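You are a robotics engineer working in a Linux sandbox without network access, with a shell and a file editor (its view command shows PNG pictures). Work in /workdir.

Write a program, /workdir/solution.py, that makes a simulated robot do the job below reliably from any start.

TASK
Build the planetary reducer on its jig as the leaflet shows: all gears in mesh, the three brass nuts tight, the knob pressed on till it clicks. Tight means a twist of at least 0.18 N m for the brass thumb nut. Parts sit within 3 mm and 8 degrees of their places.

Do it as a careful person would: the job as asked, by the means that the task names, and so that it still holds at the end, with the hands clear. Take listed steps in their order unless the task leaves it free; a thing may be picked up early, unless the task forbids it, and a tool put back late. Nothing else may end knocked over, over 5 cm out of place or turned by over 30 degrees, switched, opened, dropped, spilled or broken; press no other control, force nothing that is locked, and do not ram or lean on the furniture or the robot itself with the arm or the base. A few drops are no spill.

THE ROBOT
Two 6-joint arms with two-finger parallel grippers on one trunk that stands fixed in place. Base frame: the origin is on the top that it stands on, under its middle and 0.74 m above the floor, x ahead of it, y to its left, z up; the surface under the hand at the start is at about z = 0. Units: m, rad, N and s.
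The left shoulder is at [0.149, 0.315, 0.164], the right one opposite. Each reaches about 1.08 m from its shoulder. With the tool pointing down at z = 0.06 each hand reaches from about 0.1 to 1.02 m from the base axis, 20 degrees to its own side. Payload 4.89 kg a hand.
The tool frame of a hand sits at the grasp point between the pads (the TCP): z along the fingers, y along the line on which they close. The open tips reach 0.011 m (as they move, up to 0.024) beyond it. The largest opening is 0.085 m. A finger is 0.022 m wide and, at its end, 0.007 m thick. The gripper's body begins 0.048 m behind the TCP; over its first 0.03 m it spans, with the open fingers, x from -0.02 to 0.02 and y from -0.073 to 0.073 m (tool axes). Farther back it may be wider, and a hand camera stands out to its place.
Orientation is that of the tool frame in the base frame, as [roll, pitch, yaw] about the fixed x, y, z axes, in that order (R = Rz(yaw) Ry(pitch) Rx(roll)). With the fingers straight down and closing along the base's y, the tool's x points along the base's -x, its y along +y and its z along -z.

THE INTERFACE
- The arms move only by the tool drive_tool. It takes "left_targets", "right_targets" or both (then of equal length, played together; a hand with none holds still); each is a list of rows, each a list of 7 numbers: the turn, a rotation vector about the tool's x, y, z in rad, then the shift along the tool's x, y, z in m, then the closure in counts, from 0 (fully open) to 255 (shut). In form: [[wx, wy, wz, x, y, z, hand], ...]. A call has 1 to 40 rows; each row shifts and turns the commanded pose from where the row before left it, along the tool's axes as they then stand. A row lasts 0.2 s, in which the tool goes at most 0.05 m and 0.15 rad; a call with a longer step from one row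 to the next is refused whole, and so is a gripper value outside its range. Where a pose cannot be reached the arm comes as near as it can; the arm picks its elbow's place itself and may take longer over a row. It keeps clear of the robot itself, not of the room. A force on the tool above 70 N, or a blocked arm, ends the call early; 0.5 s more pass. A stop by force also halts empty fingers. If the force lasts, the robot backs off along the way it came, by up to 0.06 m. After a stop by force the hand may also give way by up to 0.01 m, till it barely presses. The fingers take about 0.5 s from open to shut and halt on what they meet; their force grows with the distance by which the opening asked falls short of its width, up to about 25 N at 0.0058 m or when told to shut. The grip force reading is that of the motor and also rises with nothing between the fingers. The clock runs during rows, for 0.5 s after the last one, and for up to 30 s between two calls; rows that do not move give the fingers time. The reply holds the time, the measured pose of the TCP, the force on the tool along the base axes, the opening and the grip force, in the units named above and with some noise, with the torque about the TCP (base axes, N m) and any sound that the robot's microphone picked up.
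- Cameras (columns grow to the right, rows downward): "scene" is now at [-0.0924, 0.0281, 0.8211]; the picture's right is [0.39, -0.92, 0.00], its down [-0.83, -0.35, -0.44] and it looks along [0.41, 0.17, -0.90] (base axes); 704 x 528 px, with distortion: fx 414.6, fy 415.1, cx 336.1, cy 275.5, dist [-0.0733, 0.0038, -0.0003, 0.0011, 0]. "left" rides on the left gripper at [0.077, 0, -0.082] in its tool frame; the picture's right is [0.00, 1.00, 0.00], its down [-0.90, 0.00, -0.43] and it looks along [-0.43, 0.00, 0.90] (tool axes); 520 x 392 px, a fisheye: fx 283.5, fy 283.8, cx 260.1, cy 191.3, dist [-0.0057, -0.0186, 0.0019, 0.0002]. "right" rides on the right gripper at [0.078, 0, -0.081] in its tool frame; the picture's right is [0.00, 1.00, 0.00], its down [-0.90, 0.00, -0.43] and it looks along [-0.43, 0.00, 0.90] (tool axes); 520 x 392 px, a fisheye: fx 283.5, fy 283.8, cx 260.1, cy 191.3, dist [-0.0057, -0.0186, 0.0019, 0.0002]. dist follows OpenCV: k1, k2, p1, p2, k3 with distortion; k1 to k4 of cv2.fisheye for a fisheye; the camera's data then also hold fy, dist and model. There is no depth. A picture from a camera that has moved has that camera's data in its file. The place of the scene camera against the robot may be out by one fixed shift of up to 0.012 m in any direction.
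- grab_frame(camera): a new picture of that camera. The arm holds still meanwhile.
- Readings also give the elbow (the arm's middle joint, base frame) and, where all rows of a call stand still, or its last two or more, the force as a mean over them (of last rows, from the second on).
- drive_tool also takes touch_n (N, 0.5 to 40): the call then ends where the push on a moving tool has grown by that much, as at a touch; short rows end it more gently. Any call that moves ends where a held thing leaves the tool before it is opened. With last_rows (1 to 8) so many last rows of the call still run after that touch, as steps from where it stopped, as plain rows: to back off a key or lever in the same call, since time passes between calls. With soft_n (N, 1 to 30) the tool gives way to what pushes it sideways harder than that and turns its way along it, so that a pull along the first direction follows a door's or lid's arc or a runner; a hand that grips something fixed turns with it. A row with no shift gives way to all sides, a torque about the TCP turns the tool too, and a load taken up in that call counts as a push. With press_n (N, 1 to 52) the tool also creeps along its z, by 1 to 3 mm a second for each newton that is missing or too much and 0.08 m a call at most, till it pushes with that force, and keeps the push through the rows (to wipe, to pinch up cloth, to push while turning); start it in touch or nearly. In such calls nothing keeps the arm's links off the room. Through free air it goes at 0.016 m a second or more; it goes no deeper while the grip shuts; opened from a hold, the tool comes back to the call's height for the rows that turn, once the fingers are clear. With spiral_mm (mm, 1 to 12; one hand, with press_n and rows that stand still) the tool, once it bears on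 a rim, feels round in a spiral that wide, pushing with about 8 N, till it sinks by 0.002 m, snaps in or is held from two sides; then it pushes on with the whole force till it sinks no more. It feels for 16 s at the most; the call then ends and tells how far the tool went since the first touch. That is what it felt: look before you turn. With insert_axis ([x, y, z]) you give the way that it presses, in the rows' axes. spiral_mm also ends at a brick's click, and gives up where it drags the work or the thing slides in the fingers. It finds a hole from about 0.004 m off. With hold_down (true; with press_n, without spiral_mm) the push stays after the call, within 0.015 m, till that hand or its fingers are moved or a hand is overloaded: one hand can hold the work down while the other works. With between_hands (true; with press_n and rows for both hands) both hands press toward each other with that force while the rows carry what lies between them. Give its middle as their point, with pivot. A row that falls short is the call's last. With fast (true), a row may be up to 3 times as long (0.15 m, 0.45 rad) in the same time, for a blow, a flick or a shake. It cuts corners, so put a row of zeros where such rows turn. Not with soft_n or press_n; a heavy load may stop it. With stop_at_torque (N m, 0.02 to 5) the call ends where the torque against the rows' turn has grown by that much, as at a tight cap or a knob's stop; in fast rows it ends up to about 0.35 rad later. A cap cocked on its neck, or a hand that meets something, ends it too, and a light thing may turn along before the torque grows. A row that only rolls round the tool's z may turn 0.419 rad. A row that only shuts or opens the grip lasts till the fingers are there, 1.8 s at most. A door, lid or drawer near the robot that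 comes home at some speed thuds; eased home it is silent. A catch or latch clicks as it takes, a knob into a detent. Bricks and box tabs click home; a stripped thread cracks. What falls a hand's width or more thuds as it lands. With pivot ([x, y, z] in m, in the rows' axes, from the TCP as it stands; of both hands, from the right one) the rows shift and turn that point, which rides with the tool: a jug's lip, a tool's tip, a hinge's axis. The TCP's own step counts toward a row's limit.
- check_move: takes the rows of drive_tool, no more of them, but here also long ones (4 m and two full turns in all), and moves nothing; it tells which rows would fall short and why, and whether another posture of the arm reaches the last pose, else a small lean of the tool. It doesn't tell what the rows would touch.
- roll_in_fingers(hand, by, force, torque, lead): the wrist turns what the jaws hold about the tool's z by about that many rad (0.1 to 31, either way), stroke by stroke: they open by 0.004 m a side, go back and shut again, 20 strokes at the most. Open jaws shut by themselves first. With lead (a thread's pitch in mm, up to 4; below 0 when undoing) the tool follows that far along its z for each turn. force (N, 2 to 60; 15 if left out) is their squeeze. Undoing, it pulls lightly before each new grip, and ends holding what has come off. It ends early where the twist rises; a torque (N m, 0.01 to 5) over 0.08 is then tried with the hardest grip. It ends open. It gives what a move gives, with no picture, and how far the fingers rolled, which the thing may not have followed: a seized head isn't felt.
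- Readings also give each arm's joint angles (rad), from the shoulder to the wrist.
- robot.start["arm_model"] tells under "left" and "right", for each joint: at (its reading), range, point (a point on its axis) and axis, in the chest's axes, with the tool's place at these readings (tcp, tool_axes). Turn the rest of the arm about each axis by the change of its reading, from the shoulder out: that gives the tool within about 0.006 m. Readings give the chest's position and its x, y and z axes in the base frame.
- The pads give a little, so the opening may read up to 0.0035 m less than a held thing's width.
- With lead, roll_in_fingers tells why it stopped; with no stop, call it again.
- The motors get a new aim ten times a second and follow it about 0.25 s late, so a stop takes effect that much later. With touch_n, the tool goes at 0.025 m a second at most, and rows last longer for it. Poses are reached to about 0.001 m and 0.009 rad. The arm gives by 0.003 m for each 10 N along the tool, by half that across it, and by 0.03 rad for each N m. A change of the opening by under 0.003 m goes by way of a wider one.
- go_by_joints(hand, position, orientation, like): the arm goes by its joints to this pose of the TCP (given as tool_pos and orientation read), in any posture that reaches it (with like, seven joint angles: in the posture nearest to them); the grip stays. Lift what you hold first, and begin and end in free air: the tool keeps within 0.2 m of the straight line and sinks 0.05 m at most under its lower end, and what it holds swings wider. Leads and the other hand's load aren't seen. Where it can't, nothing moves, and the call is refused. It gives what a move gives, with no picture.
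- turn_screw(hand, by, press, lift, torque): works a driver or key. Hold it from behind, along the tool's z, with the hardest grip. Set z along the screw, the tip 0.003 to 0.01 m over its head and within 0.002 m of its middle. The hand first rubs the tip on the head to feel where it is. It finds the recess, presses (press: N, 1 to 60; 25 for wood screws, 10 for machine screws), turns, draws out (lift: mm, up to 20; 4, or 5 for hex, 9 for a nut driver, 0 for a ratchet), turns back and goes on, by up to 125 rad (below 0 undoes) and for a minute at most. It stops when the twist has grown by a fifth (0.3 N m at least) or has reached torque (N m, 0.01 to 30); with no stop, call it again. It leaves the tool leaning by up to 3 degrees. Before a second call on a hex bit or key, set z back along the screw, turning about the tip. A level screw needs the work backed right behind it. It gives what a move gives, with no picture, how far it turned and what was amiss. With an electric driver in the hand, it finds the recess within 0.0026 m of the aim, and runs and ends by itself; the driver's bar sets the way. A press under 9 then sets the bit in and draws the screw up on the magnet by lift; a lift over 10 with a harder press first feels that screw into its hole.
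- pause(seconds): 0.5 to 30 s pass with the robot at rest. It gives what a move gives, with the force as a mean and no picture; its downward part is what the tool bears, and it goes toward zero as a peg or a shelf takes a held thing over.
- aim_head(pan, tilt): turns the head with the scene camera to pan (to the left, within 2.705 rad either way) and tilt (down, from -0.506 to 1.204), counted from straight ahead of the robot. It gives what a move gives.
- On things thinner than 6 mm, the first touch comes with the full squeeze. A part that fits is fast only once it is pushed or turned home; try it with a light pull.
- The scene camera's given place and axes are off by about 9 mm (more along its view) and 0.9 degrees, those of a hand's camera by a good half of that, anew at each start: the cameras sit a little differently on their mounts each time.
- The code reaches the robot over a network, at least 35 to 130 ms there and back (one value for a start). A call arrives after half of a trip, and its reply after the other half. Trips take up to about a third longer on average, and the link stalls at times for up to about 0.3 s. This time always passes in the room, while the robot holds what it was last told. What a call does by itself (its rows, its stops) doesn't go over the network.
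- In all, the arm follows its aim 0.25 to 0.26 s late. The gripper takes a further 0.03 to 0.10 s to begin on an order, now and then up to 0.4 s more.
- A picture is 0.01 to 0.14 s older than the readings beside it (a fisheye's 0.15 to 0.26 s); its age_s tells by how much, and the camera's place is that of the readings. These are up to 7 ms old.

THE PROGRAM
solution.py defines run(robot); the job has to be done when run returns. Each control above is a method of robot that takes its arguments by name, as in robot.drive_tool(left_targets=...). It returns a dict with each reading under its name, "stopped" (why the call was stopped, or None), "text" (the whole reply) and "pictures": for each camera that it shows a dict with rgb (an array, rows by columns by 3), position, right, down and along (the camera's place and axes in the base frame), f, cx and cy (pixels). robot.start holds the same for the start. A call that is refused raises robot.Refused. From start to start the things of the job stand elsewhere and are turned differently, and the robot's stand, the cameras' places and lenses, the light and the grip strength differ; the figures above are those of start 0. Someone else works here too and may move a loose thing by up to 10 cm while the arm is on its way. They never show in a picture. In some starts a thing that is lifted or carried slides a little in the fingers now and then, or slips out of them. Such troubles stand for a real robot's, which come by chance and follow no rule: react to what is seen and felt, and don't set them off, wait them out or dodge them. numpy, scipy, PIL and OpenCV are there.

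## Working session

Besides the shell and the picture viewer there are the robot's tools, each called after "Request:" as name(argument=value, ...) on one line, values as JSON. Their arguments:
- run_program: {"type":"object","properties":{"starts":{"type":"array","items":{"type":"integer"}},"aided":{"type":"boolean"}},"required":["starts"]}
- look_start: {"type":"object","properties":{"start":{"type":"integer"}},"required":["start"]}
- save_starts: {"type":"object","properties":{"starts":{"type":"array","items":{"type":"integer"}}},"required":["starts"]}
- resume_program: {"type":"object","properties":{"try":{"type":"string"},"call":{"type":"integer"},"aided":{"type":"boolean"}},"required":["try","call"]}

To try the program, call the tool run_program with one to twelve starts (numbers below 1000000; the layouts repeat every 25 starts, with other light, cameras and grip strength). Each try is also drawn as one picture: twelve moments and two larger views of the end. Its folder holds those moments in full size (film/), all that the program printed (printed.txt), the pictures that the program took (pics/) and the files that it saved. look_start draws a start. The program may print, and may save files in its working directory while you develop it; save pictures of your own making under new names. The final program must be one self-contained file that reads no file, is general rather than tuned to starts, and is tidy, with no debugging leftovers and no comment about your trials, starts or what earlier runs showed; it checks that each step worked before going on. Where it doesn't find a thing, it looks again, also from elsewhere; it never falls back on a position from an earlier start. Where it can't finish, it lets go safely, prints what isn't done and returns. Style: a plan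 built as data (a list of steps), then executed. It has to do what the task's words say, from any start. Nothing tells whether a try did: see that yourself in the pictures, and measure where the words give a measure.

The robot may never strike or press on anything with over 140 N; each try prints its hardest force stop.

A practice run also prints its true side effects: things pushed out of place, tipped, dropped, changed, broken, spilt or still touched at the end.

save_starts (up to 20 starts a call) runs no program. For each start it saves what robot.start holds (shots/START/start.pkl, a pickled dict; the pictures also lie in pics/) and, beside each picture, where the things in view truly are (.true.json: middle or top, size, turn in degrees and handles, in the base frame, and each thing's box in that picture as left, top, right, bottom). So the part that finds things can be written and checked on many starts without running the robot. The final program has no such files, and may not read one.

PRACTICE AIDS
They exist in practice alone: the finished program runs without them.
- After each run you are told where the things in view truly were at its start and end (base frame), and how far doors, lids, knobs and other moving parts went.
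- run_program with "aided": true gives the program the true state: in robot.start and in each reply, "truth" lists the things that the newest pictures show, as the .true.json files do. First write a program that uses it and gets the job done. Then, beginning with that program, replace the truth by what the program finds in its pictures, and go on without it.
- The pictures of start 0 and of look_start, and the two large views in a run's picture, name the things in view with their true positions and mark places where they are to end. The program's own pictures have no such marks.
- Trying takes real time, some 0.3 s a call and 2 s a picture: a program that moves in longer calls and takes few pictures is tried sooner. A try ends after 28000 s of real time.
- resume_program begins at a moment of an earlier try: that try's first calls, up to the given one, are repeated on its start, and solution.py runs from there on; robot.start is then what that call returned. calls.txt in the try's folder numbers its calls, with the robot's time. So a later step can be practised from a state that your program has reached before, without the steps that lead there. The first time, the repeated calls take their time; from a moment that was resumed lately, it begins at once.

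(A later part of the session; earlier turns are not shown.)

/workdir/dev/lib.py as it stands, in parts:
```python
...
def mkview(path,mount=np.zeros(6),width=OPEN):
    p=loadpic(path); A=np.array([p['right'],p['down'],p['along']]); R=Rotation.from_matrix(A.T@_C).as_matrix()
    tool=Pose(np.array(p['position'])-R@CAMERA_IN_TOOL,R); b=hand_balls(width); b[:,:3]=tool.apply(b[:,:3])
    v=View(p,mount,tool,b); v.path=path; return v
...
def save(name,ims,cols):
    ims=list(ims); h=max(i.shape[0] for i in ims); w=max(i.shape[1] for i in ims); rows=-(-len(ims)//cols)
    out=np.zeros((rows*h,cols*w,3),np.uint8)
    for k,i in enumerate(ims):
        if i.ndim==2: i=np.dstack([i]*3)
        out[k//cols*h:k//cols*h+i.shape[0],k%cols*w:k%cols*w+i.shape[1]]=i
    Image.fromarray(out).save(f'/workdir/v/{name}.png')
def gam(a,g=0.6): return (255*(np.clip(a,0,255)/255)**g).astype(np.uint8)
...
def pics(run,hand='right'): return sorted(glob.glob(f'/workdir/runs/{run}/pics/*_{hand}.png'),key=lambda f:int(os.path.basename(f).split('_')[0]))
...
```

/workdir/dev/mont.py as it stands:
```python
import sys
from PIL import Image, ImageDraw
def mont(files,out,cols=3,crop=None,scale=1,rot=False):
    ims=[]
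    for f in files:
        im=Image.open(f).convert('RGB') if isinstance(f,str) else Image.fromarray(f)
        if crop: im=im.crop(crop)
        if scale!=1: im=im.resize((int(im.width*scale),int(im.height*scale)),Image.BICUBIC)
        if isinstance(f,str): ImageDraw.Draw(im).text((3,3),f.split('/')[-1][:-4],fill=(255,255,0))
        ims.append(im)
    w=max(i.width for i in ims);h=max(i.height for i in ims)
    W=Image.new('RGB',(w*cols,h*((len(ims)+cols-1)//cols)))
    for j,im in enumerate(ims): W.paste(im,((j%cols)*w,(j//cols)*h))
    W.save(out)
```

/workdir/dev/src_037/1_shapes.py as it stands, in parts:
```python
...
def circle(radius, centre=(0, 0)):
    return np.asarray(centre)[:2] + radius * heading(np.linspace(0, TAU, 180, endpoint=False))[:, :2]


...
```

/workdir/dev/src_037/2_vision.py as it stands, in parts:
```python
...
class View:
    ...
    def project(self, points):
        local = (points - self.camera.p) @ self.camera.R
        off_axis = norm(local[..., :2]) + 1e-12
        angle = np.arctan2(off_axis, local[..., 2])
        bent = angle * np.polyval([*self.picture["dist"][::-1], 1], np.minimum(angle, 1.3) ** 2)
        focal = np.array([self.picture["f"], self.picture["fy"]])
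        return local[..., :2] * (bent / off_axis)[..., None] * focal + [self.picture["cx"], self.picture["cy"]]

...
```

Request:
run_program(starts=[110,111,112,113,114,115,116,117,118,119,120,121])

```text
start 110: the program ran to its end; ended at 2180 s after 834 calls; force stops 0; side effects: none; picture: runs/038_start110/film.png
truly, at the start (base frame, m): bearing housing middle [0.423, 0.466, 0.009], turned -119.0 degrees; ball bearing middle [0.312, 0.153, 0.007], turned -169.0 degrees; output carrier middle [0.172, 0.513, 0.018], turned -102.0 degrees; middle carrier middle [0.307, 0.013, 0.015], turned 150.0 degrees; sun gear middle [0.182, 0.162, 0.017], turned 169.0 degrees; reducer cover middle [0.232, -0.12, 0.004], turned 1.0 degrees; ring gear middle [0.473, 0.608, 0.01], turned 180.0 degrees; planet gear middle [0.438, 0.01, 0.006], turned 7.0 degrees; planet gear middle [0.2, 0.291, 0.006], turned 80.0 degrees; planet gear middle [0.414, 0.15, 0.006], turned -70.0 degrees; ring gear middle [0.168, 0.681, 0.01], turned 165.0 degrees; planet gear middle [0.173, 0.241, 0.006], turned 56.0 degrees; planet gear middle [0.396, 0.2, 0.006], turned -153.0 degrees; planet gear middle [0.248, 0.181, 0.006], turned 2.0 degrees; input knob middle [0.391, 0.349, 0.009], turned -44.0 degrees; brass thumb nut middle [0.441, 0.283, 0.008], turned 167.0 degrees
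truly, at the end (base frame, m): bearing housing middle [0.301, 0.28, 0.023], turned -90.0 degrees; reducer cover middle [0.289, 0.287, 0.073], turned 30.0 degrees; ring gear middle [0.289, 0.286, 0.04], turned 30.0 degrees; planet gear middle [0.285, 0.258, 0.062], turned -21.0 degrees; planet gear middle [0.317, 0.285, 0.062], turned -170.0 degrees; ring gear middle [0.301, 0.28, 0.059], turned -90.0 degrees; input knob middle [0.293, 0.28, 0.088], turned -18.0 degrees; brass thumb nut middle [0.267, 0.325, 0.084], turned 113.0 degrees; brass thumb nut middle [0.267, 0.235, 0.084], turned -45.0 degrees; brass thumb nut middle [0.345, 0.28, 0.084], turned -102.0 degrees
planet: the planet is not seen in its place
planet: the fingers missed the planet
planet: the fingers have no room round the planet
Taking the last stage apart: the planet is trapped in the ring.
The reducer is built.

start 111: the program ran to its end; ended at 1694 s after 622 calls; force stops 0; side effects: none; picture: runs/038_start111/film.png
truly, at the start (base frame, m): bearing housing middle [0.397, 0.448, 0.009], turned -90.0 degrees; ball bearing middle [0.407, 0.289, 0.007], turned -113.0 degrees; output carrier middle [0.221, 0.365, 0.019], turned -12.0 degrees; middle carrier middle [0.154, 0.159, 0.015], turned 148.0 degrees; sun gear middle [0.557, 0.004, 0.017], turned -122.0 degrees; reducer cover middle [0.375, -0.017, 0.004], turned 122.0 degrees; ring gear middle [0.54, 0.589, 0.01], turned 15.0 degrees; planet gear middle [0.247, 0.152, 0.006], turned -78.0 degrees; planet gear middle [0.436, 0.198, 0.006], turned 130.0 degrees; planet gear middle [0.122, -0.004, 0.006], turned -69.0 degrees; ring gear middle [0.127, 0.568, 0.01], turned 43.0 degrees; planet gear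 middle [0.462, 0.331, 0.006], turned 5.0 degrees; planet gear middle [0.381, -0.121, 0.006], turned -7.0 degrees; planet gear middle [0.321, 0.141, 0.006], turned -19.0 degrees; input knob middle [0.415, 0.356, 0.009], turned -8.0 degrees; brass thumb nut middle [0.134, 0.303, 0.008], turned -65.0 degrees
truly, at the end (base frame, m): bearing housing middle [0.301, 0.28, 0.023], turned -90.0 degrees; reducer cover middle [0.289, 0.274, 0.073], turned 150.0 degrees; ring gear middle [0.289, 0.274, 0.059], turned 150.0 degrees; ring gear middle [0.289, 0.273, 0.04], turned 150.0 degrees; input knob middle [0.294, 0.28, 0.088], turned -38.0 degrees; brass thumb nut middle [0.267, 0.325, 0.084], turned -131.0 degrees; brass thumb nut middle [0.345, 0.28, 0.084], turned 31.0 degrees; brass thumb nut middle [0.267, 0.235, 0.084], turned 72.0 degrees
ring: the arm fell short of its aim
The reducer is built.

start 112: the program ran to its end; ended at 407 s after 142 calls; force stops 0; side effects: none; picture: runs/038_start112/film.png
truly, at the start (base frame, m): bearing housing middle [0.404, 0.395, 0.009], turned 176.0 degrees; ball bearing middle [0.169, 0.371, 0.007], turned -31.0 degrees; output carrier middle [0.481, 0.505, 0.019], turned -171.0 degrees; middle carrier middle [0.425, 0.139, 0.015], turned -136.0 degrees; sun gear middle [0.184, -0.157, 0.017], turned -82.0 degrees; reducer cover middle [0.404, -0.137, 0.004], turned -93.0 degrees; ring gear middle [0.341, 0.563, 0.01], turned 52.0 degrees; planet gear middle [0.243, -0.032, 0.006], turned -50.0 degrees; planet gear middle [0.338, 0.065, 0.006], turned 55.0 degrees; planet gear middle [0.204, 0.033, 0.006], turned 145.0 degrees; ring gear middle [0.164, 0.222, 0.01], turned -133.0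 degrees; planet gear middle [0.255, 0.027, 0.006], turned 22.0 degrees; planet gear middle [0.315, -0.018, 0.006], turned 92.0 degrees; planet gear middle [0.242, -0.169, 0.006], turned -71.0 degrees; input knob middle [0.388, 0.227, 0.009], turned -8.0 degrees; brass thumb nut middle [0.21, 0.442, 0.008], turned 111.0 degrees
truly, at the end (base frame, m): bearing housing middle [0.301, 0.18, 0.023], turned -90.0 degrees; ball bearing middle [0.15, 0.435, 0.007], turned -22.0 degrees; output carrier middle [0.481, 0.505, 0.019], turned -171.0 degrees; middle carrier middle [0.425, 0.139, 0.015], turned -136.0 degrees; sun gear middle [0.184, -0.157, 0.017], turned -82.0 degrees; reducer cover middle [0.404, -0.137, 0.004], turned -93.0 degrees; ring gear middle [0.341, 0.563, 0.01], turned 52.0 degrees; planet gear middle [0.243, -0.032, 0.006], turned -50.0 degrees; planet gear middle [0.338, 0.065, 0.006], turned 55.0 degrees; planet gear middle [0.204, 0.033, 0.006], turned 145.0 degrees; ring gear middle [0.164, 0.222, 0.01], turned -133.0 degrees; planet gear middle [0.255, 0.027, 0.006], turned 22.0 degrees; planet gear middle [0.315, -0.018, 0.006], turned 92.0 degrees; planet gear middle [0.242, -0.169, 0.006], turned -71.0 degrees; input knob middle [0.388, 0.227, 0.009], turned -8.0 degrees; brass thumb nut middle [0.21, 0.442, 0.008], turned 111.0 degrees
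bearing: the bearing has been moved
bearing: the fingers missed the bearing
Stopped: no bearing was found.  Not done: bearing, output carrier, ring, planet, planet, planet, middle carrier, ring, planet, planet, planet, sun, cover, nut, nut, nut, knob.

start 113: the program ran to its end; ended at 1819 s after 664 calls; force stops 0; side effects: none; picture: runs/038_start113/film.png
truly, at the start (base frame, m): bearing housing middle [0.424, 0.425, 0.009], turned 56.0 degrees; ball bearing middle [0.205, 0.349, 0.007], turned 8.0 degrees; output carrier middle [0.138, 0.604, 0.019], turned 30.0 degrees; middle carrier middle [0.451, 0.12, 0.015], turned 157.0 degrees; sun gear middle [0.377, 0.263, 0.017], turned -17.0 degrees; reducer cover middle [0.222, -0.091, 0.004], turned -77.0 degrees; ring gear middle [0.443, 0.686, 0.01], turned 90.0 degrees; planet gear middle [0.183, 0.28, 0.006], turned -6.0 degrees; planet gear middle [0.112, 0.245, 0.006], turned -55.0 degrees; planet gear middle [0.351, 0.045, 0.006], turned 25.0 degrees; ring gear middle [0.3, 0.666, 0.01], turned 133.0 degrees; planet gear middle [0.276, 0.164, 0.006], turned 151.0 degrees; planet gear middle [0.539, 0.041, 0.006], turned -5.0 degrees; planet gear middle [0.148, 0.046, 0.006], turned 78.0 degrees; input knob middle [0.122, 0.3, 0.009], turned 139.0 degrees; brass thumb nut middle [0.232, 0.441, 0.008], turned 27.0 degrees
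truly, at the end (base frame, m): bearing housing middle [0.29, 0.323, 0.023], turned 150.0 degrees; middle carrier middle [0.294, 0.329, 0.052], turned 120.0 degrees; sun gear middle [0.294, 0.329, 0.072], turned 62.0 degrees; reducer cover middle [0.289, 0.336, 0.073], turned 30.0 degrees; ring gear middle [0.29, 0.323, 0.059], turned 150.0 degrees; planet gear middle [0.318, 0.329, 0.043], turned -90.0 degrees; planet gear middle [0.318, 0.329, 0.062], turned 3.0 degrees; ring gear middle [0.301, 0.329, 0.04], turned -90.0 degrees; planet gear middle [0.282, 0.309, 0.062], turned -33.0 degrees; input knob middle [0.294, 0.329, 0.088], turned 108.0 degrees; brass thumb nut middle [0.345, 0.33, 0.084], turned -149.0 degrees; brass thumb nut middle [0.267, 0.375, 0.084], turned -126.0 degrees; brass thumb nut middle [0.267, 0.285, 0.084], turned -159.0 degrees
bearing: the bearing has been moved
knob: the right arm would come too near to the robot
The reducer is built.

start 114: the program ran to its end; ended at 2159 s after 844 calls; force stops 0; side effects: none; picture: runs/038_start114/film.png
truly, at the start (base frame, m): bearing housing middle [0.403, 0.52, 0.009], turned -99.0 degrees; ball bearing middle [0.316, 0.68, 0.007], turned 83.0 degrees; output carrier middle [0.186, 0.445, 0.018], turned -39.0 degrees; middle carrier middle [0.25, 0.465, 0.015], turned 180.0 degrees; sun gear middle [0.322, 0.27, 0.017], turned -142.0 degrees; reducer cover middle [0.477, 0.075, 0.004], turned -105.0 degrees; ring gear middle [0.494, 0.764, 0.01], turned -164.0 degrees; planet gear middle [0.151, 0.358, 0.006], turned 34.0 degrees; planet gear middle [0.285, 0.1, 0.006], turned -33.0 degrees; planet gear middle [0.325, 0.16, 0.006], turned 79.0 degrees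; ring gear middle [0.067, 0.545, 0.01], turned -179.0 degrees; planet gear middle [0.181, 0.064, 0.006], turned 28.0 degrees; planet gear middle [0.215, 0.129, 0.006], turned -60.0 degrees; planet gear middle [0.235, 0.275, 0.006], turned 173.0 degrees; input knob middle [0.147, 0.277, 0.009], turned 85.0 degrees; brass thumb nut middle [0.216, 0.319, 0.008], turned 176.0 degrees
truly, at the end (base frame, m): bearing housing middle [0.289, 0.373, 0.023], turned 150.0 degrees; middle carrier middle [0.294, 0.38, 0.052], turned -2.0 degrees; sun gear middle [0.294, 0.38, 0.072], turned 112.0 degrees; reducer cover middle [0.301, 0.379, 0.073], turned -90.0 degrees; ring gear middle [0.301, 0.379, 0.059], turned -90.0 degrees; planet gear middle [0.282, 0.401, 0.062], turned 34.0 degrees; planet gear middle [0.281, 0.36, 0.043], turned 60.0 degrees; ring gear middle [0.301, 0.38, 0.04], turned -90.0 degrees; planet gear middle [0.317, 0.379, 0.062], turned -87.0 degrees; planet gear middle [0.317, 0.38, 0.043], turned 120.0 degrees; input knob middle [0.294, 0.38, 0.088], turned 171.0 degrees; brass thumb nut middle [0.345, 0.38, 0.084], turned 3.0 degrees; brass thumb nut middle [0.267, 0.335, 0.084], turned -71.0 degrees; brass thumb nut middle [0.267, 0.425, 0.084], turned -172.0 degrees
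housing: the part slipped out of the fingers
planet: the arm fell short of its aim
planet: the planet does not go in
The reducer is built.

start 115: the program ran to its end; ended at 1622 s after 633 calls; force stops 0; side effects: none; picture: runs/038_start115/film.png
truly, at the start (base frame, m): bearing housing middle [0.415, 0.375, 0.009], turned -79.0 degrees; ball bearing middle [0.226, 0.087, 0.007], turned -178.0 degrees; output carrier middle [0.271, 0.378, 0.028], turned -91.0 degrees; middle carrier middle [0.447, 0.109, 0.015], turned 174.0 degrees; sun gear middle [0.462, 0.251, 0.017], turned -43.0 degrees; reducer cover middle [0.282, -0.144, 0.004], turned -104.0 degrees; ring gear middle [0.514, 0.57, 0.01], turned 145.0 degrees; planet gear middle [0.404, 0.247, 0.006], turned 176.0 degrees; planet gear middle [0.172, 0.157, 0.006], turned -62.0 degrees; planet gear middle [0.38, -0.08, 0.006], turned 82.0 degrees; ring gear middle [0.249, 0.54, 0.01], turned -26.0 degrees; planet gear middle [0.158, 0.258, 0.006], turned 42.0 degrees; planet gear middle [0.361, 0.045, 0.006], turned -77.0 degrees; planet gear middle [0.432, 0.193, 0.006], turned -113.0 degrees; input knob middle [0.179, 0.029, 0.009], turned 22.0 degrees; brass thumb nut middle [0.095, 0.315, 0.008], turned 66.0 degrees
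truly, at the end (base frame, m): bearing housing middle [0.29, 0.237, 0.023], turned 30.0 degrees; output carrier middle [0.294, 0.23, 0.029], turned 120.0 degrees; middle carrier middle [0.294, 0.23, 0.052], turned -122.0 degrees; sun gear middle [0.294, 0.23, 0.072], turned -39.0 degrees; reducer cover middle [0.301, 0.23, 0.073], turned -90.0 degrees; ring gear middle [0.301, 0.23, 0.059], turned -90.0 degrees; planet gear middle [0.318, 0.23, 0.043], turned 150.0 degrees; ring gear middle [0.29, 0.236, 0.04], turned 30.0 degrees; planet gear middle [0.282, 0.251, 0.043], turned 123.0 degrees; planet gear middle [0.318, 0.229, 0.062], turned 154.0 degrees; input knob middle [0.294, 0.23, 0.088], turned 22.0 degrees; brass thumb nut middle [0.267, 0.275, 0.084], turned -46.0 degrees; brass thumb nut middle [0.345, 0.23, 0.084], turned 3.0 degrees; brass thumb nut middle [0.267, 0.185, 0.084], turned -171.0 degrees
cover: the cover has slid in the fingers
nut: the right arm would come too near to the robot
nut: the arm fell short of its aim
The reducer is built.

start 116: the program ran to its end; ended at 1556 s after 600 calls; force stops 0; side effects: none; picture: runs/038_start116/film.png
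truly, at the start (base frame, m): bearing housing middle [0.414, 0.348, 0.009], turned -85.0 degrees; ball bearing middle [0.134, 0.177, 0.007], turned -3.0 degrees; output carrier middle [0.154, 0.279, 0.019], turned -64.0 degrees; middle carrier middle [0.404, 0.149, 0.015], turned -84.0 degrees; sun gear middle [0.097, 0.072, 0.017], turned 167.0 degrees; reducer cover middle [0.539, -0.15, 0.004], turned -81.0 degrees; ring gear middle [0.387, 0.521, 0.01], turned -17.0 degrees; planet gear middle [0.282, 0.285, 0.006], turned 172.0 degrees; planet gear middle [0.349, 0.012, 0.006], turned 22.0 degrees; planet gear middle [0.441, -0.131, 0.006], turned 35.0 degrees; ring gear middle [0.191, 0.581, 0.01], turned 151.0 degrees; planet gear middle [0.319, -0.171, 0.006], turned 63.0 degrees; planet gear middle [0.174, 0.086, 0.006], turned -6.0 degrees; planet gear middle [0.032, 0.083, 0.006], turned 58.0 degrees; input knob middle [0.477, 0.16, 0.009], turned -151.0 degrees; brass thumb nut middle [0.274, 0.097, 0.008], turned -26.0 degrees
truly, at the end (base frame, m): bearing housing middle [0.289, 0.187, 0.023], turned 30.0 degrees; middle carrier middle [0.293, 0.18, 0.052], turned -121.0 degrees; sun gear middle [0.293, 0.18, 0.072], turned -62.0 degrees; reducer cover middle [0.301, 0.18, 0.073], turned -90.0 degrees; ring gear middle [0.29, 0.187, 0.04], turned 30.0 degrees; planet gear middle [0.317, 0.18, 0.062], turned -151.0 degrees; ring gear middle [0.301, 0.18, 0.059], turned -90.0 degrees; planet gear middle [0.281, 0.16, 0.062], turned 31.0 degrees; input knob middle [0.293, 0.18, 0.088], turned -119.0 degrees; brass thumb nut middle [0.345, 0.18, 0.084], turned 62.0 degrees; brass thumb nut middle [0.267, 0.225, 0.084], turned 27.0 degrees; brass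 thumb nut middle [0.267, 0.135, 0.084], turned -137.0 degrees
planet: the part slipped out of the fingers
The reducer is built.

start 117: the program ran to its end; ended at 1599 s after 593 calls; force stops 0; side effects: none; picture: runs/038_start117/film.png
truly, at the start (base frame, m): bearing housing middle [0.411, 0.441, 0.009], turned -74.0 degrees; ball bearing middle [0.206, 0.269, 0.007], turned 3.0 degrees; output carrier middle [0.388, 0.319, 0.019], turned -11.0 degrees; middle carrier middle [0.351, 0.136, 0.015], turned -144.0 degrees; sun gear middle [0.472, 0.162, 0.017], turned 106.0 degrees; reducer cover middle [0.424, -0.141, 0.004], turned -171.0 degrees; ring gear middle [0.463, 0.647, 0.01], turned 106.0 degrees; planet gear middle [0.457, 0.234, 0.006], turned -73.0 degrees; planet gear middle [0.462, 0.093, 0.006], turned 146.0 degrees; planet gear middle [0.253, -0.068, 0.006], turned -94.0 degrees; ring gear middle [0.273, 0.727, 0.01], turned -28.0 degrees; planet gear middle [0.385, 0.232, 0.006], turned -62.0 degrees; planet gear middle [0.171, -0.049, 0.006], turned 25.0 degrees; planet gear middle [0.198, 0.187, 0.006], turned -72.0 degrees; input knob middle [0.204, 0.119, 0.009], turned -50.0 degrees; brass thumb nut middle [0.173, 0.381, 0.008], turned 161.0 degrees
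truly, at the end (base frame, m): bearing housing middle [0.289, 0.273, 0.023], turned 150.0 degrees; output carrier middle [0.294, 0.28, 0.029], turned 0.0 degrees; middle carrier middle [0.294, 0.28, 0.052], turned -118.0 degrees; sun gear middle [0.294, 0.28, 0.072], turned 7.0 degrees; reducer cover middle [0.301, 0.28, 0.073], turned -90.0 degrees; ring gear middle [0.289, 0.273, 0.04], turned 150.0 degrees; planet gear middle [0.282, 0.259, 0.043], turned -62.0 degrees; planet gear middle [0.318, 0.281, 0.062], turned 116.0 degrees; ring gear middle [0.29, 0.286, 0.059], turned 30.0 degrees; planet gear middle [0.317, 0.28, 0.043], turned -32.0 degrees; planet gear middle [0.282, 0.301, 0.043], turned 1.0 degrees; input knob middle [0.294, 0.28, 0.088], turned 96.0 degrees; brass thumb nut middle [0.345, 0.28, 0.084], turned -9.0 degrees; brass thumb nut middle [0.267, 0.325, 0.084], turned 49.0 degrees; brass thumb nut middle [0.267, 0.235, 0.084], turned -167.0 degrees
housing: the housing has been moved
The reducer is built.

start 118: the program ran to its end; ended at 1654 s after 678 calls; force stops 0; side effects: none; picture: runs/038_start118/film.png
truly, at the start (base frame, m): bearing housing middle [0.411, 0.373, 0.009], turned -91.0 degrees; ball bearing middle [0.147, 0.303, 0.007], turned 143.0 degrees; output carrier middle [0.23, 0.429, 0.018], turned 130.0 degrees; middle carrier middle [0.394, 0.132, 0.015], turned 0.0 degrees; sun gear middle [0.233, 0.083, 0.017], turned -107.0 degrees; reducer cover middle [0.527, -0.127, 0.004], turned -39.0 degrees; ring gear middle [0.56, 0.512, 0.01], turned 177.0 degrees; planet gear middle [0.217, 0.186, 0.006], turned 78.0 degrees; planet gear middle [0.256, -0.182, 0.006], turned -161.0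 degrees; planet gear middle [0.327, 0.006, 0.006], turned 85.0 degrees; ring gear middle [0.295, 0.616, 0.01], turned -168.0 degrees; planet gear middle [0.391, -0.075, 0.006], turned 152.0 degrees; planet gear middle [0.374, -0.009, 0.006], turned 74.0 degrees; planet gear middle [0.264, -0.091, 0.006], turned 83.0 degrees; input knob middle [0.458, -0.006, 0.009], turned -30.0 degrees; brass thumb nut middle [0.382, 0.203, 0.008], turned 23.0 degrees
truly, at the end (base frame, m): bearing housing middle [0.289, 0.186, 0.023], turned 30.0 degrees; reducer cover middle [0.3, 0.18, 0.073], turned -90.0 degrees; ring gear middle [0.289, 0.173, 0.04], turned 150.0 degrees; ring gear middle [0.301, 0.179, 0.059], turned -90.0 degrees; input knob middle [0.292, 0.179, 0.088], turned -120.0 degrees; brass thumb nut middle [0.345, 0.18, 0.084], turned 34.0 degrees; brass thumb nut middle [0.267, 0.135, 0.084], turned -122.0 degrees; brass thumb nut middle [0.267, 0.225, 0.084], turned 20.0 degrees
cover: the cover is caught on the jig
The reducer is built.

start 119: the program ran to its end; ended at 1795 s after 678 calls; force stops 0; side effects: none; picture: runs/038_start119/film.png
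truly, at the start (base frame, m): bearing housing middle [0.415, 0.507, 0.009], turned -3.0 degrees; ball bearing middle [0.149, 0.202, 0.007], turned 140.0 degrees; output carrier middle [0.434, 0.306, 0.019], turned -112.0 degrees; middle carrier middle [0.41, 0.168, 0.015], turned 95.0 degrees; sun gear middle [0.205, 0.391, 0.017], turned 89.0 degrees; reducer cover middle [0.555, -0.017, 0.004], turned -26.0 degrees; ring gear middle [0.382, 0.722, 0.01], turned -46.0 degrees; planet gear middle [0.339, 0.131, 0.006], turned -167.0 degrees; planet gear middle [0.12, 0.276, 0.006], turned 76.0 degrees; planet gear middle [0.386, 0.059, 0.006], turned 107.0 degrees; ring gear middle [0.216, 0.616, 0.01], turned -45.0 degrees; planet gear middle [0.267, 0.08, 0.006], turned 63.0 degrees; planet gear middle [0.227, -0.009, 0.006], turned 8.0 degrees; planet gear middle [0.204, 0.073, 0.006], turned -21.0 degrees; input knob middle [0.179, 0.449, 0.009], turned 169.0 degrees; brass thumb nut middle [0.302, 0.384, 0.008], turned -136.0 degrees
truly, at the end (base frame, m): bearing housing middle [0.29, 0.287, 0.023], turned 30.0 degrees; reducer cover middle [0.29, 0.287, 0.073], turned 30.0 degrees; ring gear middle [0.29, 0.287, 0.059], turned 30.0 degrees; ring gear middle [0.29, 0.287, 0.04], turned 30.0 degrees; input knob middle [0.294, 0.28, 0.088], turned -133.0 degrees; brass thumb nut middle [0.267, 0.325, 0.084], turned 166.0 degrees; brass thumb nut middle [0.345, 0.28, 0.084], turned 136.0 degrees; brass thumb nut middle [0.267, 0.235, 0.084], turned 124.0 degrees
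planet: the fingers missed the planet
knob: the right arm would come too near to the robot
knob: the left arm would come too near to the robot
The reducer is built.

start 120: the program ran to its end; ended at 1801 s after 667 calls; force stops 0; side effects: none; picture: runs/038_start120/film.png
truly, at the start (base frame, m): bearing housing middle [0.406, 0.584, 0.009], turned -99.0 degrees; ball bearing middle [0.277, 0.522, 0.007], turned 33.0 degrees; output carrier middle [0.098, 0.573, 0.018], turned -21.0 degrees; middle carrier middle [0.392, 0.176, 0.015], turned 126.0 degrees; sun gear middle [0.33, 0.463, 0.017], turned -41.0 degrees; reducer cover middle [0.417, 0.015, 0.004], turned -145.0 degrees; ring gear middle [0.466, 0.776, 0.01], turned -44.0 degrees; planet gear middle [0.176, 0.1, 0.006], turned 111.0 degrees; planet gear middle [0.253, 0.284, 0.006], turned -41.0 degrees; planet gear middle [0.468, 0.36, 0.006], turned 13.0 degrees; ring gear middle [0.248, 0.688, 0.01], turned -73.0 degrees; planet gear middle [0.125, 0.121, 0.006], turned -47.0 degrees; planet gear middle [0.28, 0.046, 0.006], turned 148.0 degrees; planet gear middle [0.309, 0.252, 0.006], turned 93.0 degrees; input knob middle [0.245, 0.207, 0.009], turned 54.0 degrees; brass thumb nut middle [0.399, 0.391, 0.008], turned -116.0 degrees
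truly, at the end (base frame, m): bearing housing middle [0.289, 0.387, 0.023], turned 30.0 degrees; reducer cover middle [0.289, 0.373, 0.073], turned 150.0 degrees; ring gear middle [0.29, 0.387, 0.059], turned 30.0 degrees; ring gear middle [0.289, 0.387, 0.04], turned 30.0 degrees; input knob middle [0.293, 0.38, 0.088], turned 55.0 degrees; brass thumb nut middle [0.345, 0.38, 0.084], turned -112.0 degrees; brass thumb nut middle [0.267, 0.425, 0.084], turned -58.0 degrees; brass thumb nut middle [0.267, 0.335, 0.084], turned -157.0 degrees
cover: the cover has been moved
The reducer is built.

start 121: the program ran to its end; ended at 1467 s after 561 calls; force stops 0; side effects: none; picture: runs/038_start121/film.png
truly, at the start (base frame, m): bearing housing middle [0.166, 0.294, 0.009], turned -87.0 degrees; ball bearing middle [0.172, 0.107, 0.007], turned -107.0 degrees; output carrier middle [0.23, 0.413, 0.028], turned -64.0 degrees; middle carrier middle [0.398, 0.204, 0.015], turned -76.0 degrees; sun gear middle [0.161, 0.189, 0.017], turned 35.0 degrees; reducer cover middle [0.435, -0.116, 0.004], turned 168.0 degrees; ring gear middle [0.377, 0.389, 0.01], turned -91.0 degrees; planet gear middle [0.386, 0.102, 0.006], turned -56.0 degrees; planet gear middle [0.219, -0.072, 0.006], turned 101.0 degrees; planet gear middle [0.089, 0.078, 0.006], turned 81.0 degrees; ring gear middle [0.214, 0.613, 0.01], turned -13.0 degrees; planet gear middle [0.276, -0.202, 0.006], turned -127.0 degrees; planet gear middle [0.164, -0.038, 0.006], turned -25.0 degrees; planet gear middle [0.132, -0.158, 0.006], turned 127.0 degrees; input knob middle [0.449, 0.022, 0.009], turned 19.0 degrees; brass thumb nut middle [0.422, 0.278, 0.008], turned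 -32.0 degrees
truly, at the end (base frame, m): bearing housing middle [0.301, 0.179, 0.023], turned -90.0 degrees; middle carrier middle [0.293, 0.18, 0.052], turned 2.0 degrees; sun gear middle [0.293, 0.18, 0.072], turned 37.0 degrees; reducer cover middle [0.289, 0.173, 0.073], turned 150.0 degrees; ring gear middle [0.301, 0.179, 0.04], turned -90.0 degrees; planet gear middle [0.317, 0.18, 0.043], turned -150.0 degrees; planet gear middle [0.317, 0.18, 0.062], turned 116.0 degrees; planet gear middle [0.282, 0.2, 0.043], turned 59.0 degrees; ring gear middle [0.289, 0.186, 0.059], turned 30.0 degrees; planet gear middle [0.282, 0.158, 0.062], turned -154.0 degrees; planet gear middle [0.281, 0.2, 0.062], turned 176.0 degrees; input knob middle [0.293, 0.18, 0.088], turned -14.0 degrees; brass thumb nut middle [0.267, 0.225, 0.084], turned -56.0 degrees; brass thumb nut middle [0.267, 0.135, 0.084], turned -41.0 degrees; brass thumb nut middle [0.345, 0.18, 0.084], turned -131.0 degrees
knob: the fingers missed the knob
The reducer is built.
```

```bash
cd /workdir; cmp solution.py dev/final_038.py && echo same
ls runs/038_start112 runs/038_start112/film; ls runs/038_start112/pics | grep png | tr '\n' ' '; echo; cat runs/038_start112/calls.txt | cut -c1-170 | sed -n '60,145p'
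```

```text
same
runs/038_start112:
calls.txt
film
film.png
pics
printed.txt
solution.py

runs/038_start112/film:
00_0s.png
01_21s.png
02_43s.png
03_86s.png
04_126s.png
05_152s.png
06_173s.png
07_207s.png
08_253s.png
09_299s.png
10_357s.png
11_407s.png
000_left.png 000_right.png 000_scene.png 002_left.png 005_left.png 007_left.png 010_right.png 012_right.png 015_right.png 017_right.png 020_right.png 023_right.png 025_right.png 028_right.png 031_right.png 036_left.png 038_left.png 041_left.png 047_right.png 051_right.png 060_right.png 063_right.png 075_right.png 079_right.png 083_right.png 085_right.png 087_right.png 090_right.png 093_right.png 099_right.png 106_right.png 109_right.png 118_right.png 120_right.png 124_left.png 126_left.png 128_left.png 130_right.png 133_right.png 135_right.png 137_right.png 139_right.png 141_right.png 144_right.png 146_right.png 148_left.png 150_left.png 153_left.png 155_right.png 157_right.png 159_right.png 162_right.png 165_right.png 167_right.png 169_right.png 171_right.png 
60 183.8 s drive_tool
61 183.8 s grab_frame
62 191.9 s drive_tool
63 193.7 s drive_tool
64 193.8 s grab_frame
65 196.3 s drive_tool
66 196.3 s grab_frame
67 198.9 s drive_tool
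68 198.9 s grab_frame
69 207.2 s drive_tool
70 207.2 s grab_frame
71 216.3 s drive_tool
72 217.4 s drive_tool
73 217.5 s grab_frame
74 226.6 s drive_tool
75 231.2 s drive_tool
76 239.8 s drive_tool
77 239.8 s grab_frame
78 253.4 s drive_tool
79 257.9 s drive_tool
80 266.5 s drive_tool
81 267.3 s drive_tool
82 267.3 s grab_frame
83 274.1 s drive_tool
84 275.9 s drive_tool
85 275.9 s grab_frame
86 276.2 s check_move
87 278.7 s drive_tool
88 280.1 s drive_tool
89 281.2 s drive_tool
90 282.2 s drive_tool
91 285.3 s drive_tool
92 287.5 s drive_tool
93 287.6 s grab_frame
94 290.0 s drive_tool
95 290.0 s grab_frame
96 298.5 s drive_tool
97 302.7 s drive_tool
98 302.7 s grab_frame
99 305.3 s drive_tool
100 305.3 s grab_frame
101 308.2 s drive_tool
102 308.2 s grab_frame
103 313.0 s drive_tool
104 313.1 s grab_frame
105 316.2 s drive_tool
106 316.2 s grab_frame
107 319.5 s drive_tool
108 319.5 s grab_frame
109 322.7 s drive_tool
110 322.8 s grab_frame
111 326.6 s drive_tool
112 326.7 s grab_frame
113 329.6 s drive_tool
114 329.7 s grab_frame
115 337.8 s drive_tool
116 337.8 s grab_frame
117 343.8 s drive_tool
118 343.9 s grab_frame
119 351.4 s drive_tool
120 351.4 s grab_frame
121 354.0 s drive_tool
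122 354.0 s grab_frame
123 356.9 s drive_tool
124 356.9 s grab_frame
125 362.3 s drive_tool
126 362.4 s grab_frame
127 365.6 s drive_tool
128 365.6 s grab_frame
129 368.7 s drive_tool
130 368.8 s grab_frame
131 372.9 s drive_tool
132 375.5 s drive_tool
133 375.5 s grab_frame
134 379.2 s drive_tool
135 379.3 s grab_frame
136 382.4 s drive_tool
137 382.4 s grab_frame
138 390.6 s drive_tool
139 390.7 s grab_frame
140 395.9 s drive_tool
141 395.9 s grab_frame
142 407.2 s drive_tool
```

View /workdir/runs/038_start112/film.png

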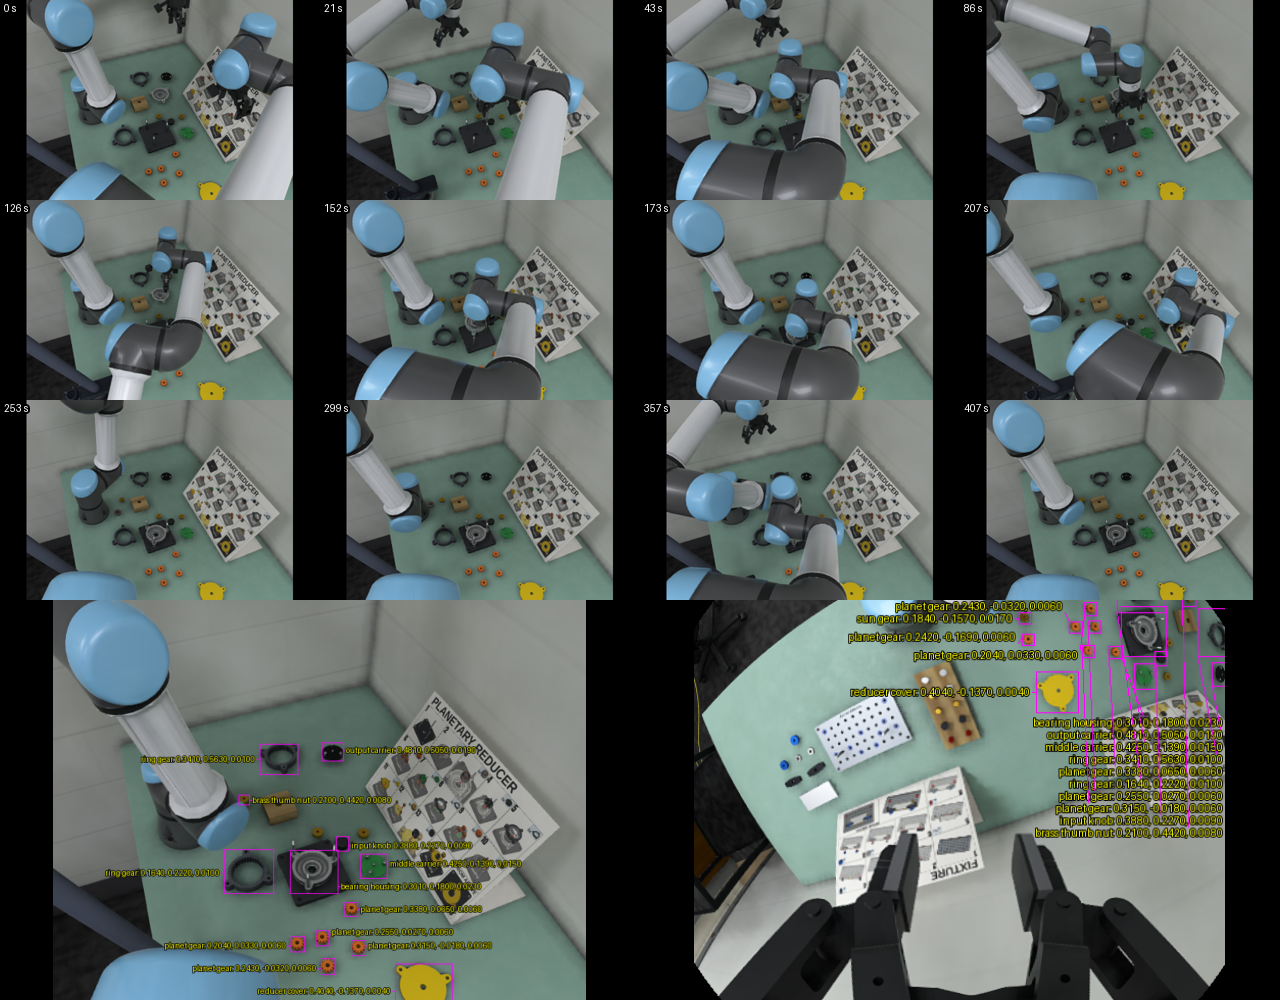

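View /workdir/runs/038_start110/film.png

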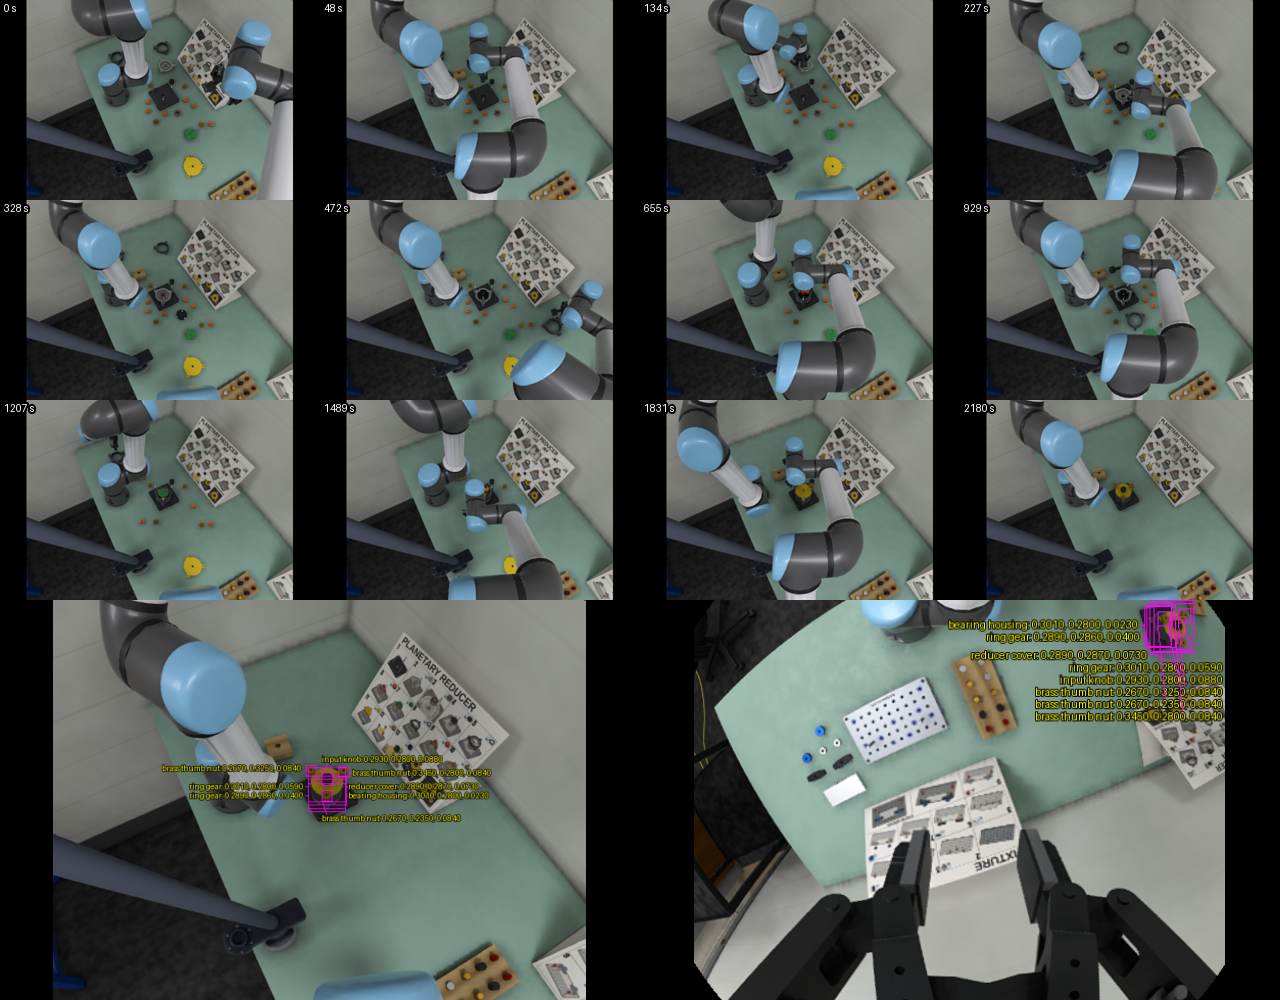

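```bash
cd /workdir; cat > dev/e34.py <<'E'
from lib import *
def lab(im,t): im=np.ascontiguousarray(im); cv2.putText(im,t,(6,22),0,0.7,(255,0,0),2); return im
ims=[]
for k in (110,111,113,114,115,116,117,118,119,120,121):
    ims.append(lab(cv2.resize(np.array(Image.open(pics(f'038_start{k}')[-1]).convert('RGB')),(390,294)),str(k)))
save('a',ims,4)
ims=[]
for k in (111,113,114,115,116,117,118,119,120,121):
    f=sorted(glob.glob(f'/workdir/runs/038_start{k}/film/*.png'))[-1]
    ims.append(lab(cv2.resize(np.array(Image.open(f).convert('RGB')),(390,293)),str(k)))
save('b',ims,4)
fs=sorted(glob.glob('/workdir/runs/038_start112/pics/*.png'))
fs=[f for f in fs if 74<int(os.path.basename(f)[:3])<131]
ims=[]
for f in fs:
    v=mkview(f); im=gam(v.rgb,0.7).copy()
    for P,c in (((0.169,0.371,0.01),(0,0,255)),((0.15,0.435,0.01),(255,0,0))):
        p=v.project(np.array([P]))[0]; cv2.circle(im,tuple(int(x) for x in np.clip(p,-999,999)),26,c,1)
    ims.append(lab(cv2.resize(im,(390,294)),os.path.basename(f)[:-4]))
save('c',ims,4)
E
dev/py e34.py
```

```text
(no output)
```

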